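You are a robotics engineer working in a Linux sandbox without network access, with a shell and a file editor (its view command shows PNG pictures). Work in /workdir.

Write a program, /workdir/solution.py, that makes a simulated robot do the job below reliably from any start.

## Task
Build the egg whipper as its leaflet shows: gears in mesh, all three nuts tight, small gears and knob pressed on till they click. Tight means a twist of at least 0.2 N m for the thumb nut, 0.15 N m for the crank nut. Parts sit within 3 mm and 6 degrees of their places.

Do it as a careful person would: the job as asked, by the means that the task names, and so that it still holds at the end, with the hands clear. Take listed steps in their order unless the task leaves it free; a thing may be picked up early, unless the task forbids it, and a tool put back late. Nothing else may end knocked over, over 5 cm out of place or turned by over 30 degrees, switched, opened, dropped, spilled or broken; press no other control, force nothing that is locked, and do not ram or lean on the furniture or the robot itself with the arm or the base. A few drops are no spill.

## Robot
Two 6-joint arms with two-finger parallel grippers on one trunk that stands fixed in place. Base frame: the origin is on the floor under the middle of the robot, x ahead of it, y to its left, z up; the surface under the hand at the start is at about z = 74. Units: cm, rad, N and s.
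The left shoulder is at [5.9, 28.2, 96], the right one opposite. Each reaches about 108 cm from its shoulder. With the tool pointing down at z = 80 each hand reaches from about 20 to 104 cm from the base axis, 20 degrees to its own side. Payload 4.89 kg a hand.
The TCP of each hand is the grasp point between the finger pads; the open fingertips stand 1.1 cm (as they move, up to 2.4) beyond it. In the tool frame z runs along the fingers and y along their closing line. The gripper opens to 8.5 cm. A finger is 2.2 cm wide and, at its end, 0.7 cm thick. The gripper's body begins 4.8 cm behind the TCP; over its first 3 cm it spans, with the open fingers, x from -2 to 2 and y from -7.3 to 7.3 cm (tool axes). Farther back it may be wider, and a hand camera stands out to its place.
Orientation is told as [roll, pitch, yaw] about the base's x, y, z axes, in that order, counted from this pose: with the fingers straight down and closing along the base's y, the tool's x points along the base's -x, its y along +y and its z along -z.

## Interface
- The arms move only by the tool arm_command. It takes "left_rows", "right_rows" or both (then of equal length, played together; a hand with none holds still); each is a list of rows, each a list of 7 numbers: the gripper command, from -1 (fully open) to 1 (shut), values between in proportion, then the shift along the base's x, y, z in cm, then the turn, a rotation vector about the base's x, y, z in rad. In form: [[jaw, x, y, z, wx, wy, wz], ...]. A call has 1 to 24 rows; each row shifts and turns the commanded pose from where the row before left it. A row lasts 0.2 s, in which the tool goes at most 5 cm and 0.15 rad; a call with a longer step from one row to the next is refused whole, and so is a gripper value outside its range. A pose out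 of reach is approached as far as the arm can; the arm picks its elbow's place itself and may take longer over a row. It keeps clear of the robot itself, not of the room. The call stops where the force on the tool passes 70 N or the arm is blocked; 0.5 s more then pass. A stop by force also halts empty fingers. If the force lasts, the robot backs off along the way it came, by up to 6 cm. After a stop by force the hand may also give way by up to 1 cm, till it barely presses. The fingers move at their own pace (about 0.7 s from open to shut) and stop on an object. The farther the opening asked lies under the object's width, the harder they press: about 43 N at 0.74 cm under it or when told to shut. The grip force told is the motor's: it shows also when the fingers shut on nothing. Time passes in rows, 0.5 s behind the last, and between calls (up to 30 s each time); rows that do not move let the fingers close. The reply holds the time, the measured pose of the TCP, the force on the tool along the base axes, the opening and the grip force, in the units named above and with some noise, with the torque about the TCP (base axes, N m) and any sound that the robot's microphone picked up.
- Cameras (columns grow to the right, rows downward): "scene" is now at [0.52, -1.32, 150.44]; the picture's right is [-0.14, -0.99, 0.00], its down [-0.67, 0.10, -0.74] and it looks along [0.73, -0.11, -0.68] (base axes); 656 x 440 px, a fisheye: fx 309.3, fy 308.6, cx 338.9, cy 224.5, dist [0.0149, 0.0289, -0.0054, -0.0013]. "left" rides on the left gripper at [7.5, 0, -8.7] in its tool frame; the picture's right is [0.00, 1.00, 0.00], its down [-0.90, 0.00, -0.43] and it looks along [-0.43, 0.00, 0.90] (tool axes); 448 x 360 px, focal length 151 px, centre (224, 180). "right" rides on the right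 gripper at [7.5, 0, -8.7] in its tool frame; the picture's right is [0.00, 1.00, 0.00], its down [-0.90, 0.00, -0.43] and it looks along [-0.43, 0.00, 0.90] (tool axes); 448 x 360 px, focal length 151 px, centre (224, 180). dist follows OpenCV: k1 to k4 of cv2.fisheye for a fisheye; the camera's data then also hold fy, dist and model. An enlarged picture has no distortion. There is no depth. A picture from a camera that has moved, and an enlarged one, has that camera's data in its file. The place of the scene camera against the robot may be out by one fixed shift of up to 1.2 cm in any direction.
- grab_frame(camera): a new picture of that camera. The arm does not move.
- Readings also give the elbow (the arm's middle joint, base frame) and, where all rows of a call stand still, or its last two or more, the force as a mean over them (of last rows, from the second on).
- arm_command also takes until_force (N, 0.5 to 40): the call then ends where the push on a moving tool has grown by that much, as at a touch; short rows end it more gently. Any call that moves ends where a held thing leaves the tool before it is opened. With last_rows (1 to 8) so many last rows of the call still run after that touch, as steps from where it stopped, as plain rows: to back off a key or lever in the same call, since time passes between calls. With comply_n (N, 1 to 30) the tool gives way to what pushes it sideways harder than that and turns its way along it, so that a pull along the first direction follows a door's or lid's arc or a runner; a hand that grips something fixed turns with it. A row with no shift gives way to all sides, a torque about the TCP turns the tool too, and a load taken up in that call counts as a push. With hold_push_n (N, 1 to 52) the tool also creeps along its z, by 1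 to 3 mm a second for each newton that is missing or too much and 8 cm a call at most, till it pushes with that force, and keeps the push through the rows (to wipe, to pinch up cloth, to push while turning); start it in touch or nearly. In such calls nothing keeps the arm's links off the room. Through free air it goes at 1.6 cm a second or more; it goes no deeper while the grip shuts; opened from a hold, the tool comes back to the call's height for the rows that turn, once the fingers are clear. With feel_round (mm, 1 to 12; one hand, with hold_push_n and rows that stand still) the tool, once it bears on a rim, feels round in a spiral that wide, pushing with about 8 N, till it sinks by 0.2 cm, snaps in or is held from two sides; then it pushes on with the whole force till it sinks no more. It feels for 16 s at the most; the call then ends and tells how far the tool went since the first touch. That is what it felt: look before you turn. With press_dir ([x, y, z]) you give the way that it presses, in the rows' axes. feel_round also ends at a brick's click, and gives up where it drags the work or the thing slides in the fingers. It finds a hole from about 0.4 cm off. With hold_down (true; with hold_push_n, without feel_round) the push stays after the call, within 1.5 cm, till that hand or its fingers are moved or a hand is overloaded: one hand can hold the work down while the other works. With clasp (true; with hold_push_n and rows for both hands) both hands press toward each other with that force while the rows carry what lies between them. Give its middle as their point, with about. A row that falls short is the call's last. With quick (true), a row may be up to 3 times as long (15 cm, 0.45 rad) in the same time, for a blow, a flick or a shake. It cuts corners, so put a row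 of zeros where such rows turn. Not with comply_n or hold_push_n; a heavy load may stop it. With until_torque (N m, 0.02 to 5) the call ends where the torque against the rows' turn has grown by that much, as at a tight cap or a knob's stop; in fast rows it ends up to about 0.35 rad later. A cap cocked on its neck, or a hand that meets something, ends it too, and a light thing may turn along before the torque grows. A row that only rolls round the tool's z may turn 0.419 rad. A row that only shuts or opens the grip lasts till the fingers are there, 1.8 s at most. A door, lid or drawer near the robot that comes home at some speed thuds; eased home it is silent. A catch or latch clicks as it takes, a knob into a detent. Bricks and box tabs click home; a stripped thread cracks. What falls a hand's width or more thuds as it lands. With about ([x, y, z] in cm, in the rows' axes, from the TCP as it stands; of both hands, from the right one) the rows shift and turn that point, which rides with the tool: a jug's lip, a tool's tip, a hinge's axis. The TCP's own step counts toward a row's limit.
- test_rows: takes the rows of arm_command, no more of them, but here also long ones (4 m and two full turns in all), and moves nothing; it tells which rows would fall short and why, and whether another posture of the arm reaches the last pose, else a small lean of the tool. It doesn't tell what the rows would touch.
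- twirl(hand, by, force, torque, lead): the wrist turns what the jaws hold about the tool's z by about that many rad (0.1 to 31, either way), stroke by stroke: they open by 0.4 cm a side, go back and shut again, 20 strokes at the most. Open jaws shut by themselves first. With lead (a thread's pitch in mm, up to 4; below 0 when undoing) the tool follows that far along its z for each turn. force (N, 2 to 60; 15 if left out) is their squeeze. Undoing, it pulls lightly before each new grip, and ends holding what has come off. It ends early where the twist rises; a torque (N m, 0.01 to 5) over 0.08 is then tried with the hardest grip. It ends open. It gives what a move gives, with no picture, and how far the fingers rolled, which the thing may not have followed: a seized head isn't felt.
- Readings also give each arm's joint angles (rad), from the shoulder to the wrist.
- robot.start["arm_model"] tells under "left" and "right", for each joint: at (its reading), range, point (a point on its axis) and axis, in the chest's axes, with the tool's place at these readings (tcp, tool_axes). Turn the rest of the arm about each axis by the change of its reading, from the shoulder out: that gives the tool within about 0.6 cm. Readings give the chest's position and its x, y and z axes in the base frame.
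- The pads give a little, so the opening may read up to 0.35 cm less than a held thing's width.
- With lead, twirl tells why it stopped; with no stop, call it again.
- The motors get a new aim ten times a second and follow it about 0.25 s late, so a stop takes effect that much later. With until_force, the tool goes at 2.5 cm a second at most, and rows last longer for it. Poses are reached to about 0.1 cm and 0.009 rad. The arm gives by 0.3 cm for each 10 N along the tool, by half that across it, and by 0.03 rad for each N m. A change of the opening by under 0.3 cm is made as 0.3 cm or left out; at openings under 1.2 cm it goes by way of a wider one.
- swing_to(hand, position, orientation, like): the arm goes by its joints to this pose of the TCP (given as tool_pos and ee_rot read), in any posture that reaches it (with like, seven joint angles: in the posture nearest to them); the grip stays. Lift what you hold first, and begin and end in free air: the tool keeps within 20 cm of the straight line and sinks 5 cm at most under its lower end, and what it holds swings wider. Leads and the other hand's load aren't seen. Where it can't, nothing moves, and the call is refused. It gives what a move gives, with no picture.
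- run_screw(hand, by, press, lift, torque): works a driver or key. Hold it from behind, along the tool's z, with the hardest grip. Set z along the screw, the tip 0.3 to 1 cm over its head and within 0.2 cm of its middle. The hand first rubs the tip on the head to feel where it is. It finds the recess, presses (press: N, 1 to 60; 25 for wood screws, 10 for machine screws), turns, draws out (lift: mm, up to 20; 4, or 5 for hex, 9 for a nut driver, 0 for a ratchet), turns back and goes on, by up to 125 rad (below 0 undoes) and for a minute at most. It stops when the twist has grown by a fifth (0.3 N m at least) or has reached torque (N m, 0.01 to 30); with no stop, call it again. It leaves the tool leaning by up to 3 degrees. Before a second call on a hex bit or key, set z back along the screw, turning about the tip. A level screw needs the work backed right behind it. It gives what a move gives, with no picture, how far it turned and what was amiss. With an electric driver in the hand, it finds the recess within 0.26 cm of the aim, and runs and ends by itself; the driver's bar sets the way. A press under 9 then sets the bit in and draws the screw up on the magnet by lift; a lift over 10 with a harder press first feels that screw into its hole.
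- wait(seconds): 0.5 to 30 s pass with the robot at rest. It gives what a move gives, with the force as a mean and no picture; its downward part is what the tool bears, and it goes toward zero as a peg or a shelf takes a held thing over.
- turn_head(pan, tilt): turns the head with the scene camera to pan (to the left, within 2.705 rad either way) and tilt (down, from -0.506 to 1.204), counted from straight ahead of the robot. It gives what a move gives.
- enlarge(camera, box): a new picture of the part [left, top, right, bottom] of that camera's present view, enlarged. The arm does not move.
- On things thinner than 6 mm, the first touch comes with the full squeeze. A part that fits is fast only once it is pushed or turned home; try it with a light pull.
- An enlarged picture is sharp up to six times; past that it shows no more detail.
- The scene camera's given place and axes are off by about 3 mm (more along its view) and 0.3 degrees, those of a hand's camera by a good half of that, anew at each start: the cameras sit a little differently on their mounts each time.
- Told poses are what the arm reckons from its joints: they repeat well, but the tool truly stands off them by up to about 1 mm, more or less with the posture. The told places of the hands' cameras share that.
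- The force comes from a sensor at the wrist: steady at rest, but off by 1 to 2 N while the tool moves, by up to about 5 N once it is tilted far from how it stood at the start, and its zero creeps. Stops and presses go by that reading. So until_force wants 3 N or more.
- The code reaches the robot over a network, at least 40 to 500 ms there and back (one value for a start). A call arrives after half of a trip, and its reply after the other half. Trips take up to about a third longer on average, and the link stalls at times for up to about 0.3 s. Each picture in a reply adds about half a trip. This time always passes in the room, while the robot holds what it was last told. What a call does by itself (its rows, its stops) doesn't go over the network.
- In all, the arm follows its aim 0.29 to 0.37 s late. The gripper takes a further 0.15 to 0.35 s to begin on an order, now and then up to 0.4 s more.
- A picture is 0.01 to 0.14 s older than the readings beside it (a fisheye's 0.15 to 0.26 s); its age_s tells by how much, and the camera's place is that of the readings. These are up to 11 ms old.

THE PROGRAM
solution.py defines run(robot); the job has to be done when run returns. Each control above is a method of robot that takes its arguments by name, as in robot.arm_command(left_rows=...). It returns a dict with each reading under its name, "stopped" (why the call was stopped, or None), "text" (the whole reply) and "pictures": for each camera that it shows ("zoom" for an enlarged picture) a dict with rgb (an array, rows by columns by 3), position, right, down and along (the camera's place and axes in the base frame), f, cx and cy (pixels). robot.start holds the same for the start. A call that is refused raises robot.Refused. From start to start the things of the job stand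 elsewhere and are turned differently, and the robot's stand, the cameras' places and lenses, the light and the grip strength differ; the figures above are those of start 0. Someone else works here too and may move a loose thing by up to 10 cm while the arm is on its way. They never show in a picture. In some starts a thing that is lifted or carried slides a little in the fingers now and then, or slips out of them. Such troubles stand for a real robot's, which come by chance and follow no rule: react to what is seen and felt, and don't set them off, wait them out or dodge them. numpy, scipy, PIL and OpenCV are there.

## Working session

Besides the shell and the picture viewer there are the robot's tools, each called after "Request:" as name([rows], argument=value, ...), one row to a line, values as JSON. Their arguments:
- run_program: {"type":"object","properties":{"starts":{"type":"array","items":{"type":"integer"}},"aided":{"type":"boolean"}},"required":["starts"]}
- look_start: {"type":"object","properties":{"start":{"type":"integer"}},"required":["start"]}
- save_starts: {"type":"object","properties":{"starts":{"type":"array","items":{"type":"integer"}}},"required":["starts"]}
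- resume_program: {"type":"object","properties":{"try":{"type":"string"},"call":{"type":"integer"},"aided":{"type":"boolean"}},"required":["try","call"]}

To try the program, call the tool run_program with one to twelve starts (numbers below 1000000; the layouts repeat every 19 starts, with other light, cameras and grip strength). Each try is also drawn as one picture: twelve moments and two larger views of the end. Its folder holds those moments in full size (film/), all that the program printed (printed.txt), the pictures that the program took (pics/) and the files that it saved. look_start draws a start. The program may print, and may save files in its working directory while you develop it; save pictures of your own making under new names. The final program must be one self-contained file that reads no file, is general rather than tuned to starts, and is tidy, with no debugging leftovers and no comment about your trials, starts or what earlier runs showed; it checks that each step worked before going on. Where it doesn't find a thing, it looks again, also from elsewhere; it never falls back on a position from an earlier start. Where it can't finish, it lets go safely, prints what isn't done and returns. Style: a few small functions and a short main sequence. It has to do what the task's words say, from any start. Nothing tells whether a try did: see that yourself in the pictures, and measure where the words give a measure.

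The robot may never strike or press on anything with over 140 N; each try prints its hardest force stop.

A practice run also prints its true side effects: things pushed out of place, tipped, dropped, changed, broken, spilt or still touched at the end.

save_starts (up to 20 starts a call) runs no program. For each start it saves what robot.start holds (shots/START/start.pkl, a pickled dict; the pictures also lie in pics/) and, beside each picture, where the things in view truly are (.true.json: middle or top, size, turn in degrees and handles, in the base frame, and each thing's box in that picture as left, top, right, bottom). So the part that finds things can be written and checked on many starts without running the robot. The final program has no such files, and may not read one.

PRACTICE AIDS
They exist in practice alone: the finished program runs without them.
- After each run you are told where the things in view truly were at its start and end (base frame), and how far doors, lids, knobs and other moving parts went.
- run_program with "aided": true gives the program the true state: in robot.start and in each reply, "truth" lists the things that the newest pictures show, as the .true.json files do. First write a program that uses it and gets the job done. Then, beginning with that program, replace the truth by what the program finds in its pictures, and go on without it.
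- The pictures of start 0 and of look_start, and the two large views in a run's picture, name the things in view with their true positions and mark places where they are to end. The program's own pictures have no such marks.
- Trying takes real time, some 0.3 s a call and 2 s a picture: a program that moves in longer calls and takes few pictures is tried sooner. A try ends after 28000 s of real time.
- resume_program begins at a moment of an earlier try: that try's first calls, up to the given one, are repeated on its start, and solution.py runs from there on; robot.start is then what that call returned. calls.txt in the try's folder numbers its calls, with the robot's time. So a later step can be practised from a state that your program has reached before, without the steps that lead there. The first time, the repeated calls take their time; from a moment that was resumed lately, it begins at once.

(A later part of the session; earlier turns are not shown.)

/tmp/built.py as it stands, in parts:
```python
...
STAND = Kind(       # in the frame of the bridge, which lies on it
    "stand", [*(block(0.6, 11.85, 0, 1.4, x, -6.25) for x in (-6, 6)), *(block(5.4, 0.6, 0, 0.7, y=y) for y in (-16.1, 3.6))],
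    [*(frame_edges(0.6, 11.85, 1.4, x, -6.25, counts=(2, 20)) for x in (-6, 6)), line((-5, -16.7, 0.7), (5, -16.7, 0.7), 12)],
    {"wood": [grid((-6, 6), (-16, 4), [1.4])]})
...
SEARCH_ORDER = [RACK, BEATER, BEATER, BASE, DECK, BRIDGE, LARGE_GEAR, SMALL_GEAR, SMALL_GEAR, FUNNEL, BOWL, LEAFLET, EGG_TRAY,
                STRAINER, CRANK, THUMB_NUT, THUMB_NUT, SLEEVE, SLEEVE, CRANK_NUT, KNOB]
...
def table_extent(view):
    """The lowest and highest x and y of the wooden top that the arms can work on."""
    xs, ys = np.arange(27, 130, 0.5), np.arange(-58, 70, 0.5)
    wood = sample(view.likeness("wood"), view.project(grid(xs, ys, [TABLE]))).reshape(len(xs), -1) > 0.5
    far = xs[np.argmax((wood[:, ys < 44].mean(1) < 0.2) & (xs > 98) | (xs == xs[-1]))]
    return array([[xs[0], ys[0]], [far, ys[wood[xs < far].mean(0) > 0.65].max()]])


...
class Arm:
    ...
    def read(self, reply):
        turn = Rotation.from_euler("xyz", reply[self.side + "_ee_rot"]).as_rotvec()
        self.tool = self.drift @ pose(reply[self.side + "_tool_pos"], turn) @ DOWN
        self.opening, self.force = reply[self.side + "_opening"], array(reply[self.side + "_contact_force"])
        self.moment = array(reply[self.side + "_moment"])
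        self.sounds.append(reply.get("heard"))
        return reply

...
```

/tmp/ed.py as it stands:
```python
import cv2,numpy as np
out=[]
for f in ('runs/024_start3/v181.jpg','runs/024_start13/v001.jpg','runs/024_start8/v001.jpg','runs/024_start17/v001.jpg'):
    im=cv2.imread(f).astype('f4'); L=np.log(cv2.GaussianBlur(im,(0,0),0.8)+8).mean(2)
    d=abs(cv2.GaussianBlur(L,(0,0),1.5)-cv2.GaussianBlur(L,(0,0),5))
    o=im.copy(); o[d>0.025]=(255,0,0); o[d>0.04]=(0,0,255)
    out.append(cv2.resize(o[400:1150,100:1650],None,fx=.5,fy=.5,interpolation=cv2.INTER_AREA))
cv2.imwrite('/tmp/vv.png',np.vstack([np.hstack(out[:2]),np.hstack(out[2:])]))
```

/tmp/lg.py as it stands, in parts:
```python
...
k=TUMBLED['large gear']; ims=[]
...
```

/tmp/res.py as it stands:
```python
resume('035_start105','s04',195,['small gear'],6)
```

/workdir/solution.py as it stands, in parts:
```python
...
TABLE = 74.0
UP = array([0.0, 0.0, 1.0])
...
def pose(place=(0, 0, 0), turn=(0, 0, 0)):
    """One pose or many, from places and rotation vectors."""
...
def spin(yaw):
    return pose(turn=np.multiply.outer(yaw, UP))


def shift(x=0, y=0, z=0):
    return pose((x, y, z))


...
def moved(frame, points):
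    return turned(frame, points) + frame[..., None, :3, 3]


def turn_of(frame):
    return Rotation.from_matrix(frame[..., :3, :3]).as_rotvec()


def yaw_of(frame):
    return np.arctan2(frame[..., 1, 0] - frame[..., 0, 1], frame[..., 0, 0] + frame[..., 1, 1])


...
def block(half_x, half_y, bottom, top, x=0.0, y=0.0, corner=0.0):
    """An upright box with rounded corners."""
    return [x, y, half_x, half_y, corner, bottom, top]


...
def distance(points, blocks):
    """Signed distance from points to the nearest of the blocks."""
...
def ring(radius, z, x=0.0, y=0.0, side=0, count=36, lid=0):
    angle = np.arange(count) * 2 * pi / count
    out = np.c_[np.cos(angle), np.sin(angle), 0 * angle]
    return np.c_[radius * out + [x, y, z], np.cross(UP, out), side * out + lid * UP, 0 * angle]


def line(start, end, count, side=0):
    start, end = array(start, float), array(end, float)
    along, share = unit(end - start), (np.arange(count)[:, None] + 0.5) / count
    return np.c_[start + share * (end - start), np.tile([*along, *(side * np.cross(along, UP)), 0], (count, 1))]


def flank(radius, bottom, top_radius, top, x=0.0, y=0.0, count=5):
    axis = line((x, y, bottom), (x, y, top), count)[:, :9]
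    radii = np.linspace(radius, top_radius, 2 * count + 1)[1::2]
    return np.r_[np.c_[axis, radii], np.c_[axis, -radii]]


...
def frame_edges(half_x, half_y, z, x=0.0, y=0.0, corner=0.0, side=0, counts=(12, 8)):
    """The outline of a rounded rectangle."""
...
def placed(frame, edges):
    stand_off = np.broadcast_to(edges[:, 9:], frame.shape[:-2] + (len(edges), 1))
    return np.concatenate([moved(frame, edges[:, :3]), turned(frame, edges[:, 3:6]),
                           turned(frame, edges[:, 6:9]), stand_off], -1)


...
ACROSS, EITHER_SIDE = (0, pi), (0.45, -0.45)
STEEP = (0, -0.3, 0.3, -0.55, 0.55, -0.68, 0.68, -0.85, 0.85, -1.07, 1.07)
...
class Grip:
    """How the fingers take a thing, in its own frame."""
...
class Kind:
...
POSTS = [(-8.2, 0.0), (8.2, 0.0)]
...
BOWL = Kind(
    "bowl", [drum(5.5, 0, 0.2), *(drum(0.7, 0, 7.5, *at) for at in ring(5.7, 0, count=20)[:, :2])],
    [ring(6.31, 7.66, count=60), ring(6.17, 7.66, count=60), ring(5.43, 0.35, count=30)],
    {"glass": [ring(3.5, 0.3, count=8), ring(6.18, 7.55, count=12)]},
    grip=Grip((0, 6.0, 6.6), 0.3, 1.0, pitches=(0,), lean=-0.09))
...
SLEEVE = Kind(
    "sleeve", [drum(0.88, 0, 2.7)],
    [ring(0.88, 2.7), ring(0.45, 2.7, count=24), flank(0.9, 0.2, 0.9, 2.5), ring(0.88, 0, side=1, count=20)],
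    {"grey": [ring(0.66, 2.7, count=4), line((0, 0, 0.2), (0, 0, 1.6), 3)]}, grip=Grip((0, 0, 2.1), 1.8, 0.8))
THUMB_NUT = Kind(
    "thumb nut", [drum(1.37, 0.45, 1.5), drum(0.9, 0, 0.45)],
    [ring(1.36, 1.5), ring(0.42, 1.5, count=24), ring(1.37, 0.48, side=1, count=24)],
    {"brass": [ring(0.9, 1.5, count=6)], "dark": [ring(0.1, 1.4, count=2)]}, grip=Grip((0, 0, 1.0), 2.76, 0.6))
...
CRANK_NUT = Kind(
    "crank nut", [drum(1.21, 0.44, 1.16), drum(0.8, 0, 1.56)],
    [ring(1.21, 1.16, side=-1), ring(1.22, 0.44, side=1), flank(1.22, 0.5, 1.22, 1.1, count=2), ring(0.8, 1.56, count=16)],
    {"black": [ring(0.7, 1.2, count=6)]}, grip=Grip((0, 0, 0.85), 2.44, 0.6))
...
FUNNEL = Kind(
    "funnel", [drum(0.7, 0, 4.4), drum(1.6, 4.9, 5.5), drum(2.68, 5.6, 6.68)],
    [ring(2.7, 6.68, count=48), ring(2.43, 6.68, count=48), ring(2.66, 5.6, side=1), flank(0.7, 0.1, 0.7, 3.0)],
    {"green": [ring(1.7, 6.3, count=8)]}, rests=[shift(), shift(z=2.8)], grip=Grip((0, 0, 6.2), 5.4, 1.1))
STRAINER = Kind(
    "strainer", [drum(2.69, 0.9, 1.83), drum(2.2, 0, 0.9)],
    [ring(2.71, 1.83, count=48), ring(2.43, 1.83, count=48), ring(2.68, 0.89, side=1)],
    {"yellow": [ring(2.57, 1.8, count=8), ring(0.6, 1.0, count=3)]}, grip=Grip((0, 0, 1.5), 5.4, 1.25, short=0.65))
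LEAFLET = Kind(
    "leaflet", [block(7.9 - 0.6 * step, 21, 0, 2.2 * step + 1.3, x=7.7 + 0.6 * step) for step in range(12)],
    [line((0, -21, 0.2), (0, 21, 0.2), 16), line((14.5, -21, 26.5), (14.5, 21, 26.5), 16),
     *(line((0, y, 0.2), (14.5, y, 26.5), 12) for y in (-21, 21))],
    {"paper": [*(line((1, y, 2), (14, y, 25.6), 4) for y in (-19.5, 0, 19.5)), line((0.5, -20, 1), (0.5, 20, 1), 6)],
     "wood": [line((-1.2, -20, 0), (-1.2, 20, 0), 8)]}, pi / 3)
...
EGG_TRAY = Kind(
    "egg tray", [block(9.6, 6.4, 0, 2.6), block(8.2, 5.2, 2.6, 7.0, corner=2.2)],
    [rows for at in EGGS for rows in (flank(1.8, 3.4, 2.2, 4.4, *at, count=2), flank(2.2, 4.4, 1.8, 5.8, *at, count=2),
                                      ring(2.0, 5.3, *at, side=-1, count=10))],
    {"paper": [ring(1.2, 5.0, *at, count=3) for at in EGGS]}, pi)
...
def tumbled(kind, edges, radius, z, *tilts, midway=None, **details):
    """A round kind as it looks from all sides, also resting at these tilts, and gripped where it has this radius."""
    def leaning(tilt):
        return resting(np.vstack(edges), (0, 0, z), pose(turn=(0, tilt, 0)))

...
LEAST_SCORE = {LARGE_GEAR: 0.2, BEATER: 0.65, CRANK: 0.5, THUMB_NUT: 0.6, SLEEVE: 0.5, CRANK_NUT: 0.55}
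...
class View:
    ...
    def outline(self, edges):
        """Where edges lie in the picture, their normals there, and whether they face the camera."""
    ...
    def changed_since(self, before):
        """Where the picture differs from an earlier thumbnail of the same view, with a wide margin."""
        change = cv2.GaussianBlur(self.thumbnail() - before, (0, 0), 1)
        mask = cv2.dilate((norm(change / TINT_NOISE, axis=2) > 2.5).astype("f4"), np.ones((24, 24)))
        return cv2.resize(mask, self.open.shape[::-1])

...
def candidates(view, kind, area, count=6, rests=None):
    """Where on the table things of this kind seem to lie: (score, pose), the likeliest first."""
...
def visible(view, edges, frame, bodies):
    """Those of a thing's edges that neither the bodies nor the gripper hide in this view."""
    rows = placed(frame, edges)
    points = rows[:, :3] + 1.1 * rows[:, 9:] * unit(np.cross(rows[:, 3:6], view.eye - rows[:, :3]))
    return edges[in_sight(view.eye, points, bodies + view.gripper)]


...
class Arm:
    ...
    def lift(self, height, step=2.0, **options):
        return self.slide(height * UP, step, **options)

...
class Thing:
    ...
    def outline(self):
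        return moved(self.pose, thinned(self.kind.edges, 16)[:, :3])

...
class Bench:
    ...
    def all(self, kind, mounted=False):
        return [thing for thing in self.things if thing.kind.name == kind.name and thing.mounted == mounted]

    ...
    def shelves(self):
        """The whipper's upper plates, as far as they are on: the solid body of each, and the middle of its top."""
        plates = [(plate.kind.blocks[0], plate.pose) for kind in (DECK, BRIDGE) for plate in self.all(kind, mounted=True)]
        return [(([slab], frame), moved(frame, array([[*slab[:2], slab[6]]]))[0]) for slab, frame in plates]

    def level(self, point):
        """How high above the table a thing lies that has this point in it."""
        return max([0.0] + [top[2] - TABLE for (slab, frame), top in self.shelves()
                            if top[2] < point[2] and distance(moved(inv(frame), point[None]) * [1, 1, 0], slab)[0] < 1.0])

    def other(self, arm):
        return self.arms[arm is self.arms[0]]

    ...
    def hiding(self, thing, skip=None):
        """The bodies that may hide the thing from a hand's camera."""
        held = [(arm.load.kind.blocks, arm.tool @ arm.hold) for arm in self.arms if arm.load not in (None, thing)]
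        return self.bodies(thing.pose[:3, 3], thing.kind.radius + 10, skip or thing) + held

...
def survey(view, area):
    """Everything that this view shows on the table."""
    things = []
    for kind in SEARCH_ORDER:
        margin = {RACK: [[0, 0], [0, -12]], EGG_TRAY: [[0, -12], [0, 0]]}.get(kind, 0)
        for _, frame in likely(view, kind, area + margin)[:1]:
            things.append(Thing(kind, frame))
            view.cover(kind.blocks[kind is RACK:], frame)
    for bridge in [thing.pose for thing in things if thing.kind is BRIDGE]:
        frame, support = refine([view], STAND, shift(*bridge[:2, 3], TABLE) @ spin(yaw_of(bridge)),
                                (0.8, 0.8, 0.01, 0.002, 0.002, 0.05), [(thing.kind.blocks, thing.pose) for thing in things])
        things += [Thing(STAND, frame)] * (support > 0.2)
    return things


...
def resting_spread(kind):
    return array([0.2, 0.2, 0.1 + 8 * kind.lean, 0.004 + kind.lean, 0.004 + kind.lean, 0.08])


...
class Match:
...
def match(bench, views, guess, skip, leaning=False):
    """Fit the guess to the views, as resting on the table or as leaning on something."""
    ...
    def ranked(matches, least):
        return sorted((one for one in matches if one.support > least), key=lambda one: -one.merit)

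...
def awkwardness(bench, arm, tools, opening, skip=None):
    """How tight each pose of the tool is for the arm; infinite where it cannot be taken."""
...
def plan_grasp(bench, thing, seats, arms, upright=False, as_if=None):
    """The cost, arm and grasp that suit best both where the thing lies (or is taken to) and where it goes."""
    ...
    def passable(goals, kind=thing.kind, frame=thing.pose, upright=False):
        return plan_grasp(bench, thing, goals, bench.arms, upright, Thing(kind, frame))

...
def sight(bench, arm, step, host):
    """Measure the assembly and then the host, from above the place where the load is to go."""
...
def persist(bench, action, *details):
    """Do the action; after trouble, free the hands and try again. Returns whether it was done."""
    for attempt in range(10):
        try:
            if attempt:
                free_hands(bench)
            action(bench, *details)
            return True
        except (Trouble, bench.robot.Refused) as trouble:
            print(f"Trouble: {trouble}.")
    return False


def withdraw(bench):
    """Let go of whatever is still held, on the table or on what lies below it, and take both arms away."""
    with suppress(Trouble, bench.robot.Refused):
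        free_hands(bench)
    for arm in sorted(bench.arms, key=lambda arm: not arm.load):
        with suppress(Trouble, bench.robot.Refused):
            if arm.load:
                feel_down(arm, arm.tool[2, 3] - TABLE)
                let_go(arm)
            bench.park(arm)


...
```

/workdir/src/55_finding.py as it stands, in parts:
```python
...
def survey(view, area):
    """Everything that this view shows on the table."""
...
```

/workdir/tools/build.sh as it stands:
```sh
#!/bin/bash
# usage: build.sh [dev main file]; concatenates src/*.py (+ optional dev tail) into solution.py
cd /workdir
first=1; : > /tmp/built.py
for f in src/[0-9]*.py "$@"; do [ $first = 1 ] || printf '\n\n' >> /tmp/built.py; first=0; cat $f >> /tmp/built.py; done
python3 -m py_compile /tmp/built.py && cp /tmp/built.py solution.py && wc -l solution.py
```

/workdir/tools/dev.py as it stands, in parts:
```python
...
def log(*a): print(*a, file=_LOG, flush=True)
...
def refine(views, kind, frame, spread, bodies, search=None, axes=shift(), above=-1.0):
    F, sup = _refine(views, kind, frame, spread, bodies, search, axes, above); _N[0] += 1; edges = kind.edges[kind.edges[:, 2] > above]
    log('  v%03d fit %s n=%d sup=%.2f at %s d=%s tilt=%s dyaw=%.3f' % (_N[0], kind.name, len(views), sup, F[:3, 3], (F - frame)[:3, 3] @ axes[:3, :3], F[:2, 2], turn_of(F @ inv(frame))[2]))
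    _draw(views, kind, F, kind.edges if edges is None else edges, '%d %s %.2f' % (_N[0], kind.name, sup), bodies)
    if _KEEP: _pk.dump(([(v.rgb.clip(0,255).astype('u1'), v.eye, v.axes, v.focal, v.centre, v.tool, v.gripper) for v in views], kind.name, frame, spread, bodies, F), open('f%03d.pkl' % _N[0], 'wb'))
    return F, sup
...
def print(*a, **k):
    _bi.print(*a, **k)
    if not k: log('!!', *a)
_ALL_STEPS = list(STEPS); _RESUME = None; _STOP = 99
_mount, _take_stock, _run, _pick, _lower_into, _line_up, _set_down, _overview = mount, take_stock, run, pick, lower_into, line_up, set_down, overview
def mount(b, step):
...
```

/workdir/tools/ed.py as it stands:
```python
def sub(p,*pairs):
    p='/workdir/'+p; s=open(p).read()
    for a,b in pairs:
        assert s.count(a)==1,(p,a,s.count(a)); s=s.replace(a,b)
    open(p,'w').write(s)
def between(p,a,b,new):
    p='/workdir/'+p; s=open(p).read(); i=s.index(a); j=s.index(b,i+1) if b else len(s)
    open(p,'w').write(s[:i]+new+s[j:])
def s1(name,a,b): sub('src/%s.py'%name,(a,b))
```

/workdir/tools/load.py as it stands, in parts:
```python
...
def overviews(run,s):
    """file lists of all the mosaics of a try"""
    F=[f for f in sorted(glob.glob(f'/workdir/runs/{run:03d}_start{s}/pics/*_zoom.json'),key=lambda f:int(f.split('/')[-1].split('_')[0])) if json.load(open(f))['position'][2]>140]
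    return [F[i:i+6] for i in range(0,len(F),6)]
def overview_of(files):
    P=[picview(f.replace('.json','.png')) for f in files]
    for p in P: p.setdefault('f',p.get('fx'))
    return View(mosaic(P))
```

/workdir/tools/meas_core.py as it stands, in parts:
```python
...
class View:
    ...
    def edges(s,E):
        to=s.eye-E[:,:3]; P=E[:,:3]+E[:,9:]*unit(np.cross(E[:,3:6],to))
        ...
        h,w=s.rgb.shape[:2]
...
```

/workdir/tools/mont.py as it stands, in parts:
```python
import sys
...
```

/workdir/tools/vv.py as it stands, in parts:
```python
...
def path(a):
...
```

```bash
cd /workdir && cat > /tmp/t.py <<'EOF'
exec(open('/workdir/tools/load.py').read())
ims=[]
for s in range(121,131):
    v=overview_of(overviews(41,s)[0]); area=table_extent(v); t=time.time(); T=survey(v,area)
    names=[x.kind.name for x in T]
    miss=[k.name for k in set(SEARCH_ORDER+[STAND]) if names.count(k.name)<(SEARCH_ORDER+[STAND]).count(k)]
    print(s,s%19,len(T),'missing',miss,'%.0fs'%(time.time()-t),flush=True)
EOF
OMP_NUM_THREADS=1 python3 /tmp/t.py; echo "_STOP=3" > /tmp/res.py; tools/build.sh tools/dev.py /tmp/res.py
```

```text
121 7 22 missing [] 16s
122 8 20 missing ['beater', 'stand'] 18s
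123 9 22 missing [] 16s
124 10 21 missing ['stand'] 17s
125 11 21 missing ['crank nut'] 16s
126 12 22 missing [] 15s
127 13 22 missing [] 17s
128 14 20 missing ['beater', 'strainer'] 17s
129 15 21 missing ['crank'] 17s
130 16 22 missing [] 16s
1953 solution.py
```

Request:
run_program(starts=[122], aided=true)

```text
start 122: the program ran to its end; ended at 180 s after 100 calls; force stops 0; side effects: none; picture: runs/042_start122/film.png
truly, at the start (base frame, cm): whipper base middle [71.0, -1.5, 81.2], turned -91.0 degrees; whipper bowl middle [70.2, -21.1, 77.8], turned -85.0 degrees; gear deck middle [66.9, 25.7, 76.6], turned -86.0 degrees; bridge plate middle [79.9, 26.6, 75.8], turned -86.0 degrees; beater middle [90.3, -28.3, 78.2], turned -171.0 degrees; beater middle [90.6, -13.8, 78.2], turned -76.0 degrees; large gear middle [84.5, 8.6, 78.5], turned -92.0 degrees; spacer sleeve middle [61.2, 40.6, 75.3], turned 33.0 degrees; spacer sleeve middle [57.6, 10.7, 75.3], turned 94.0 degrees; crank arm middle [42.3, 6.4, 75.2], turned 84.0 degrees; funnel middle [58.3, -35.1, 77.3], turned 9.0 degrees; yolk strainer middle [95.3, -46.1, 74.9], turned -176.0 degrees; small gear middle [53.9, -15.7, 74.8], turned 163.0 degrees; small gear middle [66.6, -33.5, 74.8], turned -122.0 degrees; thumb nut middle [54.4, 38.3, 74.8], turned -71.0 degrees; thumb nut middle [91.1, 24.9, 74.8], turned 115.0 degrees
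truly, at the end (base frame, cm): whipper base middle [71.0, -1.5, 81.2], turned -91.0 degrees; whipper bowl middle [71.5, -1.5, 79.4], turned -31.0 degrees; gear deck middle [71.6, -1.5, 84.5], turned -91.0 degrees; bridge plate middle [79.9, 26.6, 75.8], turned -86.0 degrees; beater middle [69.7, 0.7, 81.6], turned -159.0 degrees; beater middle [90.6, -13.8, 78.2], turned -76.0 degrees; large gear middle [84.5, 8.6, 78.5], turned -92.0 degrees; spacer sleeve middle [61.2, 40.6, 75.3], turned 33.0 degrees; spacer sleeve middle [57.6, 10.7, 75.3], turned 94.0 degrees; crank arm middle [42.3, 6.4, 75.2], turned 84.0 degrees; yolk strainer middle [95.3, -46.1, 74.9], turned -176.0 degrees; small gear middle [53.9, -15.7, 74.8], turned 163.0 degrees; small gear middle [66.6, -33.5, 74.8], turned -122.0 degrees; thumb nut middle [54.4, 38.3, 74.8], turned -71.0 degrees; thumb nut middle [91.1, 24.9, 74.8], turned 115.0 degrees; crank knob middle [70.4, 49.5, 75.2], turned -11.0 degrees
```

```bash
cd /workdir && awk 'length>128 {print FILENAME":"FNR": "length}' src/*.py | wc -l;  awk 'length>130 {print FILENAME":"FNR": "length" "$0}' src/*.py; awk 'length>120' src/*.py | wc -l
```

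```text
14
src/10_geometry.py:103: 137     flanks = [flank(*low, *high, count=int(2 + 2 * (high[1] - low[1]))) for low, high in itertools.pairwise(corners) if high[1] > low[1]]
src/20_parts.py:57: 135      *(rows for at in POSTS for rows in (ring(0.3, 14.4, *at, count=20), ring(0.4, 14.3, *at, count=20), ring(0.8, 9.2, *at, count=16),
src/20_parts.py:139: 137     "rack", [block(10.0, 2.5, 6.3, 7.3), *(block(0.6, 2.2, 0, 6.3, x) for x in (-9, 9)), *(block(0.8, 4.1, 0, 0.9, x) for x in (-9, 9))],
src/20_parts.py:140: 134     [frame_edges(9.7, 2.5, 7.3, counts=(8, 4)), *(ring(radius, 7.3, x, count=10) for radius, x in ((1.68, -6), (1.68, 0), (1.02, 6))),
src/20_parts.py:187: 143     return replace(kind, edges=edges, rests=kind.rests + [leaning(tilt) for tilt in tilts], midway=leaning(midway or tilts[0]), sharpness=0.27,
src/20_parts.py:223: 132     tumbled(SLEEVE, [lathed((0.45, 0), (0.88, 0), (0.88, 2.7), (0.45, 2.7)), flank(0.9, 0, 0.9, 2.7, count=24)], 0.9, 1.35, pi / 2),
src/20_parts.py:224: 131     tumbled(THUMB_NUT, [lathed((0.5, 0), (0.78, 0), (0.78, 0.45), (1.35, 0.45), (1.36, 1.5), (0.42, 1.5))], 1.38, 0.9, pi / 2, pi),
src/20_parts.py:225: 131     tumbled(CRANK_NUT, [lathed((0.38, 0), (0.7, 0), (0.7, 0.44), (1.21, 0.44), (1.21, 1.16), (0.8, 1.56))], 1.22, 0.8, pi / 2, pi),
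src/20_parts.py:226: 138     tumbled(FUNNEL, [lathed((0.45, 0.1), (0.7, 0.5), (0.72, 4.25), (2.68, 5.55), (2.7, 6.68), (2.43, 6.68))], 2.7, 6.15, pi / 2, 1.2, pi),
src/40_arm.py:87: 138         margins = [2 * (80.7 - stretch), stretch - 18.5, off_trunk, 20 * (norm(fifth, axis=-1) - 0.4), 12 * (2.9 - abs(self.roll(tools)))]
src/40_arm.py:154: 133         return self.opening > 0.25 if grip.loose else abs(self.opening - grip.width + 0.1) < 0.45 and self.opening > 0.3 * grip.width
src/50_bench.py:97: 137             plans.append(np.r_[[ends[0]], pose(array(backs)[:, None] * inward + (height - ends[:, 2:3, 3]).clip(0) * UP) @ ends, [goal]])
src/55_finding.py:43: 138     for mask, area, level in [(view.changed_since(bench.first_view), bench.area + [[-2, -20], [0, 25]], 0), *on_tops, (1, bench.area, 0)]:
47
```

```bash
cd /workdir && cp -r src /tmp/src_ctx14a && awk 'length>120 && length<=130 {print FILENAME":"FNR" "$0}' src/*.py | sed 's/^src\///' | cut -c1-175
```

```text
20_parts.py:83     [ring(1.78, 7.3, count=48), ring(1.78, 6.5, side=1), ring(0.29, 8.55, count=12), flank(0.39, 7.4, 0.39, 8.3, count=3)],
20_parts.py:113     [ring(1.21, 1.16, side=-1), ring(1.22, 0.44, side=1), flank(1.22, 0.5, 1.22, 1.1, count=2), ring(0.8, 1.56, count=16)],
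20_parts.py:121     {"brown": [line((0, 0, 0.2), (0, 0, 3.2), 5)]}, rests=[pose((-1.7, 0, 1.15), (0, pi / 2 - 0.06, 0)), shift()], step=0.4,
20_parts.py:146     "stand", [*(block(0.6, 11.85, 0, 1.4, x, -6.25) for x in (-6, 6)), *(block(5.4, 0.6, 0, 0.7, y=y) for y in (-16.1, 3.6))],
20_parts.py:147     [*(frame_edges(0.6, 11.85, 1.4, x, -6.25, counts=(2, 20)) for x in (-6, 6)), line((-5, -16.7, 0.7), (5, -16.7, 0.7), 12)],
20_parts.py:188                    grip=Grip((0, 0, z), 2 * radius, 1.3, tuple(np.arange(12) * pi / 6), STEEP, asides=EITHER_SIDE), **details)
20_parts.py:227     tumbled(STRAINER, [lathed((1.5, 0), (2.38, 0.89), (2.68, 0.89), (2.71, 1.83), (2.43, 1.83))], 2.7, 1.3, pi / 2, pi))}
20_parts.py:229 SEARCH_ORDER = [RACK, BEATER, BEATER, BASE, DECK, BRIDGE, LARGE_GEAR, SMALL_GEAR, SMALL_GEAR, FUNNEL, BOWL, LEAFLET, EGG_TRAY,
30_vision.py:268                 gaps, weights, widths = [*gaps, *gap], [*weights, *(strength / 12).clip(max=1)], widths + [width] * len(gap)
30_vision.py:311         return [visible(view, kind.edges[kind.edges[:, 2] > above], there, bodies + [(kind.blocks, there)]) for view in views]
40_arm.py:118             rows = np.c_[np.full(len(path) - 1, self.jaw), np.diff(path[:, :3, 3], axis=0), turn_of(path[1:] @ inv(path[:-1]))]
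50_bench.py:53         plates = [(plate.kind.blocks[0], plate.pose) for kind in (DECK, BRIDGE) for plate in self.all(kind, mounted=True)]
50_bench.py:59                             if top[2] < point[2] and distance(moved(inv(frame), point[None]) * [1, 1, 0], slab)[0] < 1.0])
50_bench.py:76         """For each pose of the tool, how far each ball of the arm (and its load) keeps from the room and from under things."""
50_bench.py:80             centres, radii = np.concatenate([centres, moved(tools @ arm.hold, load[:, :3])], -2), np.r_[radii, load[:, 3]]
50_bench.py:81         gaps = np.minimum(centres[..., 2] - TABLE - floor, 99 if self.area is None else self.area[1, 0] - centres[..., 0])
50_bench.py:96         for height, backs in itertools.product(TABLE + np.arange(13, 44, 3), itertools.product((0, 2.5, 7, 15), repeat=2)):
50_bench.py:130         """Go to a clear pose near the tool's from which the camera sees the points, about this far off the line of sight."""
55_finding.py:23                                 (0.8, 0.8, 0.01, 0.002, 0.002, 0.05), [(thing.kind.blocks, thing.pose) for thing in things])
55_finding.py:30     return [(score, frame) for score, frame in candidates(view, kind, area, 6, rests) if score > LEAST_SCORE.get(kind, 0.3)]
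55_finding.py:75             if abs(bench.level(thing.middle) - level) < 0.1 and all(norm(thing.middle - middle) > 3 for middle in offered):
55_finding.py:146         return other is not thing and (sure or kind.name in bench.dropped and (other.kind.grip or other.kind is LEAFLET))
55_finding.py:180         shown, unhidden = (view.outline(placed(frame, some))[2].sum() for some in (edges, visible(view, edges, frame, bodies)))
55_finding.py:214             matches = ranked(matches + [match(bench, views, guess, thing, leaning=True) for views, guess in pairs], 0.55)
55_finding.py:246     room = 0.5 * cv2.distanceTransform(np.pad(bare.reshape(len(xs), -1), 1).astype("u1"), cv2.DIST_L2, 5)[1:-1, 1:-1].ravel()
60_hands.py:65                 plans.append((costs[i] + awkwardness(bench, arm, there, kind.grip.width + 0.8, thing).min(), arm, tools[i]))
60_hands.py:85         if not arm.lift(goal - beyond - arm.aim[2, 3], step, until_force=force)["stopped"] or arm.tool[2, 3] < goal + 0.25:
60_hands.py:118     frame, support = refine(views + near, kind, thing.pose, resting_spread(kind) / len(views + near), bench.hiding(thing))
60_hands.py:160     plan = plan_grasp(bench, thing, seats, bench.arms, upright) or plan_grasp(bench, thing, thing.pose[None], bench.arms)
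60_hands.py:188     places = (place for place in places if passable(place @ as_now) and passable(seats, UPRIGHT[kind.name], place, upright))
60_hands.py:192     return array([frame for place in places for frame in place @ as_now if passable(place @ as_next, bench.looks(kind), frame)])
60_hands.py:205         return plan_grasp(bench, thing, goals, [viewer], upright) or plan_grasp(bench, thing, goals, bench.arms, upright)
70_steps.py:144     """The other hand stands in the crank's way while the nut is tightened; then the crank is turned as in the leaflet."""
70_steps.py:205         frame, support = refine([view], thing.kind, seat @ pose(turn=(0, step.droop, 0)), spread, bench.hiding(thing), axes=seat)
```

```bash
cd /workdir && cat > /tmp/e2.py <<'EOF'
exec(open('/workdir/tools/ed.py').read())
def brk(name, start, marker):
    """break the line that holds `start` before `marker`, aligned with the innermost open bracket"""
    p='/workdir/src/%s.py'%name; L=open(p).read().split('\n'); I=[i for i,l in enumerate(L) if start in l]; assert len(I)==1,(name,start,len(I))
    i=I[0]; l=L[i]; assert l.count(marker)==1,(name,l,marker); k=l.index(marker); st=[]
    for j,c in enumerate(l[:k]):
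        if c in '([{': st.append(j)
        elif c in ')]}' and st: st.pop()
    ind=st[-1]+1 if st else len(l)-len(l.lstrip())
    L[i:i+1]=[l[:k].rstrip(),' '*ind+l[k:]]; open(p,'w').write('\n'.join(L))
brk('10_geometry','flanks = [flank','for low, high')
s1('20_parts','''     *(rows for at in POSTS for rows in (ring(0.3, 14.4, *at, count=20), ring(0.4, 14.3, *at, count=20), ring(0.8, 9.2, *at, count=16),
                                         flank(0.4, 9.6, 0.4, 12.8, *at), flank(0.8, 3, 0.8, 9, *at)))],''',
'''     *(rows for at in POSTS for rows in (
         ring(0.3, 14.4, *at, count=20), ring(0.4, 14.3, *at, count=20), ring(0.8, 9.2, *at, count=16),
         flank(0.4, 9.6, 0.4, 12.8, *at), flank(0.8, 3, 0.8, 9, *at)))],''')
brk('20_parts','[ring(1.78, 7.3, count=48)','flank(0.39')
brk('20_parts','[ring(1.21, 1.16, side=-1)','ring(0.8, 1.56')
s1('20_parts','''rests=[pose((-1.7, 0, 1.15), (0, pi / 2 - 0.06, 0)), shift()], step=0.4,
    grip=''','''rests=[pose((-1.7, 0, 1.15), (0, pi / 2 - 0.06, 0)), shift()],
    step=0.4, grip=''')
s1('20_parts','''    "rack", [block(10.0, 2.5, 6.3, 7.3), *(block(0.6, 2.2, 0, 6.3, x) for x in (-9, 9)), *(''','''    "rack", [block(10.0, 2.5, 6.3, 7.3), *(block(0.6, 2.2, 0, 6.3, x) for x in (-9, 9)),
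             *(''')
brk('20_parts','[frame_edges(9.7, 2.5, 7.3','*(ring(radius')
brk('20_parts','"stand", [*(block','*(block(5.4')
brk('20_parts','[*(frame_edges(0.6, 11.85','line((-5')
s1('20_parts','''    return replace(kind, edges=edges, rests=kind.rests + [leaning(tilt) for tilt in tilts], midway=leaning(midway or tilts[0]), sharpness=0.27,
                   grip=Grip((0, 0, z), 2 * radius, 1.3, tuple(np.arange(12) * pi / 6), STEEP, asides=EITHER_SIDE), **details)''',
'''    grip = Grip((0, 0, z), 2 * radius, 1.3, tuple(np.arange(12) * pi / 6), STEEP, asides=EITHER_SIDE)
    return replace(kind, edges=edges, rests=kind.rests + [leaning(tilt) for tilt in tilts], grip=grip,
                   midway=leaning(midway or tilts[0]), sharpness=0.27, **details)''')
brk('20_parts','tumbled(SLEEVE','0.9, 1.35, pi')
brk('20_parts','tumbled(THUMB_NUT','1.38, 0.9, pi')
brk('20_parts','tumbled(CRANK_NUT','1.22, 0.8, pi')
brk('20_parts','tumbled(FUNNEL','2.7, 6.15, pi')
brk('20_parts','tumbled(STRAINER','2.7, 1.3, pi')
s1('20_parts','''FUNNEL, BOWL, LEAFLET, EGG_TRAY,
                STRAINER''','''FUNNEL, BOWL,
                LEAFLET, EGG_TRAY, STRAINER''')
s1('30_vision','''                gaps, weights, widths = [*gaps, *gap], [*weights, *(strength / 12).clip(max=1)], widths + [width] * len(gap)
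''','''                gaps, widths = [*gaps, *gap], widths + [width] * len(gap)
                weights += list((strength / 12).clip(max=1))
''')
s1('30_vision','''        return [visible(view, kind.edges[kind.edges[:, 2] > above], there, bodies + [(kind.blocks, there)]) for view in views]
''','''        edges = kind.edges[kind.edges[:, 2] > above]
        return [visible(view, edges, there, bodies + [(kind.blocks, there)]) for view in views]
''')
brk('40_arm','margins = [2 *','20 * (norm')
s1('40_arm','''            rows = np.c_[np.full(len(path) - 1, self.jaw), np.diff(path[:, :3, 3], axis=0), turn_of(path[1:] @ inv(path[:-1]))]
''','''            shifts, turns = np.diff(path[:, :3, 3], axis=0), turn_of(path[1:] @ inv(path[:-1]))
            rows = np.c_[np.full(len(shifts), self.jaw), shifts, turns]
''')
s1('40_arm','''        return self.opening > 0.25 if grip.loose else abs(self.opening - grip.width + 0.1) < 0.45 and self.opening > 0.3 * grip.width
''','''        if grip.loose:
            return self.opening > 0.25
        return abs(self.opening - grip.width + 0.1) < 0.45 and self.opening > 0.3 * grip.width
''')
brk('50_bench','plates = [(plate.kind','for kind in')
s1('50_bench','''        return max([0.0] + [top[2] - TABLE for (slab, frame), top in self.shelves()
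                            if top[2] < point[2] and distance(moved(inv(frame), point[None]) * [1, 1, 0], slab)[0] < 1.0])''',
'''        below = [top[2] for (slab, frame), top in self.shelves()
                 if top[2] < point[2] and distance(moved(inv(frame), point[None]) * [1, 1, 0], slab)[0] < 1.0]
        return max(below, default=TABLE) - TABLE''')
s1('50_bench','''For each pose of the tool, how far each ball of the arm (and its load) keeps from the room and from under things.''','''For each pose, how far each ball of the arm (and its load) keeps from the room and from under things.''')
s1('50_bench','''            centres, radii = np.concatenate([centres, moved(tools @ arm.hold, load[:, :3])], -2), np.r_[radii, load[:, 3]]
        gaps = np.minimum(centres[..., 2] - TABLE - floor, 99 if self.area is None else self.area[1, 0] - centres[..., 0])
''','''            centres = np.concatenate([centres, moved(tools @ arm.hold, load[:, :3])], -2)
            radii = np.r_[radii, load[:, 3]]
        to_wall = 99 if self.area is None else self.area[1, 0] - centres[..., 0]
        gaps = np.minimum(centres[..., 2] - TABLE - floor, to_wall)
''')
s1('50_bench','''        for height, backs in itertools.product(TABLE + np.arange(13, 44, 3), itertools.product((0, 2.5, 7, 15), repeat=2)):
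            plans.append(np.r_[[ends[0]], pose(array(backs)[:, None] * inward + (height - ends[:, 2:3, 3]).clip(0) * UP) @ ends, [goal]])
''','''        for height, *backs in itertools.product(TABLE + np.arange(13, 44, 3), *[(0, 2.5, 7, 15)] * 2):
            corners = pose(array(backs)[:, None] * inward + (height - ends[:, 2:3, 3]).clip(0) * UP) @ ends
            plans.append(np.r_[[ends[0]], corners, [goal]])
''')
s1('50_bench','''Go to a clear pose near the tool's from which the camera sees the points, about this far off the line of sight.''','''Go to a clear pose near the tool's from which the camera sees the points, about this far off the line.''')
s1('55_finding','''        frame, support = refine([view], STAND, shift(*bridge[:2, 3], TABLE) @ spin(yaw_of(bridge)),
                                (0.8, 0.8, 0.01, 0.002, 0.002, 0.05), [(thing.kind.blocks, thing.pose) for thing in things])
''','''        under = shift(*bridge[:2, 3], TABLE) @ spin(yaw_of(bridge))
        bodies = [(thing.kind.blocks, thing.pose) for thing in things]
        frame, support = refine([view], STAND, under, (0.8, 0.8, 0.01, 0.002, 0.002, 0.05), bodies)
''')
s1('55_finding','''    return [(score, frame) for score, frame in candidates(view, kind, area, 6, rests) if score > LEAST_SCORE.get(kind, 0.3)]
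''','''    least = LEAST_SCORE.get(kind, 0.3)
    return [(score, frame) for score, frame in candidates(view, kind, area, 6, rests) if score > least]
''')
s1('55_finding','''    for mask, area, level in [(view.changed_since(bench.first_view), bench.area + [[-2, -20], [0, 25]], 0), *on_tops, (1, bench.area, 0)]:
''','''    changed = (view.changed_since(bench.first_view), bench.area + [[-2, -20], [0, 25]], 0)
    for mask, area, level in [changed, *on_tops, (1, bench.area, 0)]:
''')
s1('55_finding','''            if abs(bench.level(thing.middle) - level) < 0.1 and all(norm(thing.middle - middle) > 3 for middle in offered):
''','''            new = all(norm(thing.middle - middle) > 3 for middle in offered)
            if new and abs(bench.level(thing.middle) - level) < 0.1:
''')
s1('55_finding','''        return other is not thing and (sure or kind.name in bench.dropped and (other.kind.grip or other.kind is LEAFLET))
''','''        misleading = kind.name in bench.dropped and (other.kind.grip or other.kind is LEAFLET)
        return other is not thing and (sure or misleading)
''')
s1('55_finding','''        shown, unhidden = (view.outline(placed(frame, some))[2].sum() for some in (edges, visible(view, edges, frame, bodies)))
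''','''        shown = view.outline(placed(frame, edges))[2].sum()
        unhidden = view.outline(placed(frame, visible(view, edges, frame, bodies)))[2].sum()
''')
s1('55_finding','''            matches = ranked(matches + [match(bench, views, guess, thing, leaning=True) for views, guess in pairs], 0.55)
''','''            leaning = [match(bench, views, guess, thing, leaning=True) for views, guess in pairs]
            matches = ranked(matches + leaning, 0.55)
''')
s1('55_finding','''    room = 0.5 * cv2.distanceTransform(np.pad(bare.reshape(len(xs), -1), 1).astype("u1"), cv2.DIST_L2, 5)[1:-1, 1:-1].ravel()
''','''    chart = np.pad(bare.reshape(len(xs), -1), 1).astype("u1")
    room = 0.5 * cv2.distanceTransform(chart, cv2.DIST_L2, 5)[1:-1, 1:-1].ravel()
''')
s1('60_hands','''                plans.append((costs[i] + awkwardness(bench, arm, there, kind.grip.width + 0.8, thing).min(), arm, tools[i]))
''','''                cost_there = awkwardness(bench, arm, there, kind.grip.width + 0.8, thing).min()
                plans.append((costs[i] + cost_there, arm, tools[i]))
''')
s1('60_hands','''        if not arm.lift(goal - beyond - arm.aim[2, 3], step, until_force=force)["stopped"] or arm.tool[2, 3] < goal + 0.25:
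''','''        touched = arm.lift(goal - beyond - arm.aim[2, 3], step, until_force=force)["stopped"]
        if not touched or arm.tool[2, 3] < goal + 0.25:
''')
s1('60_hands','''    frame, support = refine(views + near, kind, thing.pose, resting_spread(kind) / len(views + near), bench.hiding(thing))
    if support < 0.75 and views:
        alone = refine(near, kind, thing.pose, resting_spread(kind), bench.hiding(thing))
''','''    spread, bodies = resting_spread(kind), bench.hiding(thing)
    frame, support = refine(views + near, kind, thing.pose, spread / len(views + near), bodies)
    if support < 0.75 and views:
        alone = refine(near, kind, thing.pose, spread, bodies)
''')
s1('60_hands','''    plan = plan_grasp(bench, thing, seats, bench.arms, upright) or plan_grasp(bench, thing, thing.pose[None], bench.arms)
''','''    plan = plan_grasp(bench, thing, seats, bench.arms, upright)
    plan = plan or plan_grasp(bench, thing, thing.pose[None], bench.arms)
''')
brk('60_hands','places = (place for place in places','if passable(place @ as_now)')
brk('60_hands','return array([frame for place in places','if passable(place @ as_next')
s1('60_hands','''        return plan_grasp(bench, thing, goals, [viewer], upright) or plan_grasp(bench, thing, goals, bench.arms, upright)
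''','''        return (plan_grasp(bench, thing, goals, [viewer], upright)
                or plan_grasp(bench, thing, goals, bench.arms, upright))
''')
s1('70_steps','''The other hand stands in the crank's way while the nut is tightened; then the crank is turned as in the leaflet.''','''The other hand blocks the crank while the nut is tightened; then the crank is turned as in the leaflet.''')
s1('70_steps','''        frame, support = refine([view], thing.kind, seat @ pose(turn=(0, step.droop, 0)), spread, bench.hiding(thing), axes=seat)
''','''        drooping = seat @ pose(turn=(0, step.droop, 0))
        frame, support = refine([view], thing.kind, drooping, spread, bench.hiding(thing), axes=seat)
''')
# safety net
s1('70_steps','''    """Do the action; after trouble, free the hands and try again. Returns whether it was done."""''','''    """Do the action; after trouble of any sort, free the hands and try again. Returns whether it was done."""''')
s1('70_steps','except (Trouble, bench.robot.Refused) as trouble:','except Exception as trouble:')
s1('70_steps','''    with suppress(Trouble, bench.robot.Refused):
        free_hands''','''    with suppress(Exception):
        free_hands''')
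s1('70_steps','''        with suppress(Trouble, bench.robot.Refused):
            if arm.load''','''        with suppress(Exception):
            if arm.load''')
sub('tools/dev.py',("""    if not k: log('!!', *a)
""","""    if not k: log('!!', *a)
    if _sys.exc_info()[0] and not isinstance(_sys.exc_info()[1], Trouble): log('BUG', _tb.format_exc())
"""))
EOF
python3 /tmp/e2.py && awk 'length>120 {print FILENAME":"FNR" "$0}' src/*.py; tools/build.sh; python3 -m pyflakes solution.py 2>&1 | head; OMP_NUM_THREADS=1 python3 tools/dry.py 2>&1 | tail -22 | cut -c1-150
```

```text
1884 solution.py
python3.13: No module named pyflakes
0 cpu24 rows1116 r l r r r r r l l l l l l l l39 relay(knob 56,34->37,33 up) l r r
1 cpu25 rows1094 r l r r r r r l l l l l l l l39 relay(knob 60,39->35,14 up) l r r
2 cpu22 rows1230 r l r r r r r l l l l NO thumb nut l l r l32 relay(knob 86,2->74,34 up) l r r20
3 cpu27 rows1132 r l r r l r r l l l l NO thumb nut l l l l39 relay(knob 85,41->75,43 up) l r r
4 cpu26 rows1145 r l r r r r r l l l l l l l l39 relay(knob 70,43->53,42 up) l r r
5 cpu24 rows1249 r l r r r r r l l l l relay(thumb nut 95,14->40,9 up) l l r l l39 relay(knob 63,30->47,22 up) l r r
6 cpu22 rows1189 r l r r r r relay(small gear 97,-36->51,-18 up) r r l l l l l l l l39 relay(knob 96,27->46,0 up) r r r29
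7 cpu23 rows1122 r l r r r r r l l l l l l l l32 relay(knob 80,22->55,35 up) l r r
8 cpu22 rows1117 r l r r r r l l l l l l l r l39 relay(knob 72,48->44,29 up) l r r
9 cpu25 rows1102 r l r r r r r l l l l l l l l39 relay(knob 89,18->58,33 up) l r r
10 cpu23 rows1066 r l r r r r r l l l l l l l l49 relay(knob 65,37->47,7 up) l r r
11 cpu22 rows1134 r l r r r r r l l l l l l NO crank nut l l39 relay(knob 83,26->49,34 up) l r r
12 cpu21 rows1197 r l r r r r r l l l l l r l l39 relay(knob 82,27->56,29 up) l r r
13 cpu24 rows1063 r l r r r r r l l l l l l l l r r
14 cpu25 rows1162 r l r r20 r r r r l l l l l l relay(crank nut 95,24->47,27 up) l l39 relay(knob 86,22->42,22 up) l r r
15 cpu34 rows1240 r l r r r r relay(small gear 100,-42->54,-38 up) r r l l l l l l l r relay(knob 84,-2->46,-15 lying) r39 relay(knob 46,-15->46,-25 u
16 cpu22 rows1141 r l r r r r r l l l l l l r l39 relay(knob 91,21->58,34 up) l r r
17 cpu24 rows1310 r l r l r relay(small gear 96,-31->39,-22 up) r r r l l l l l r l l49 relay(knob 57,44->48,26 up) l r r
18 cpu23 rows1135 r l r r r r r l l l l r r r l49 relay(knob 64,29->81,20 up) l r r
```

```bash
cd /workdir && tools/build.sh tools/dev.py && cp -r src /tmp/src_ctx14b
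```

```text
1992 solution.py
```

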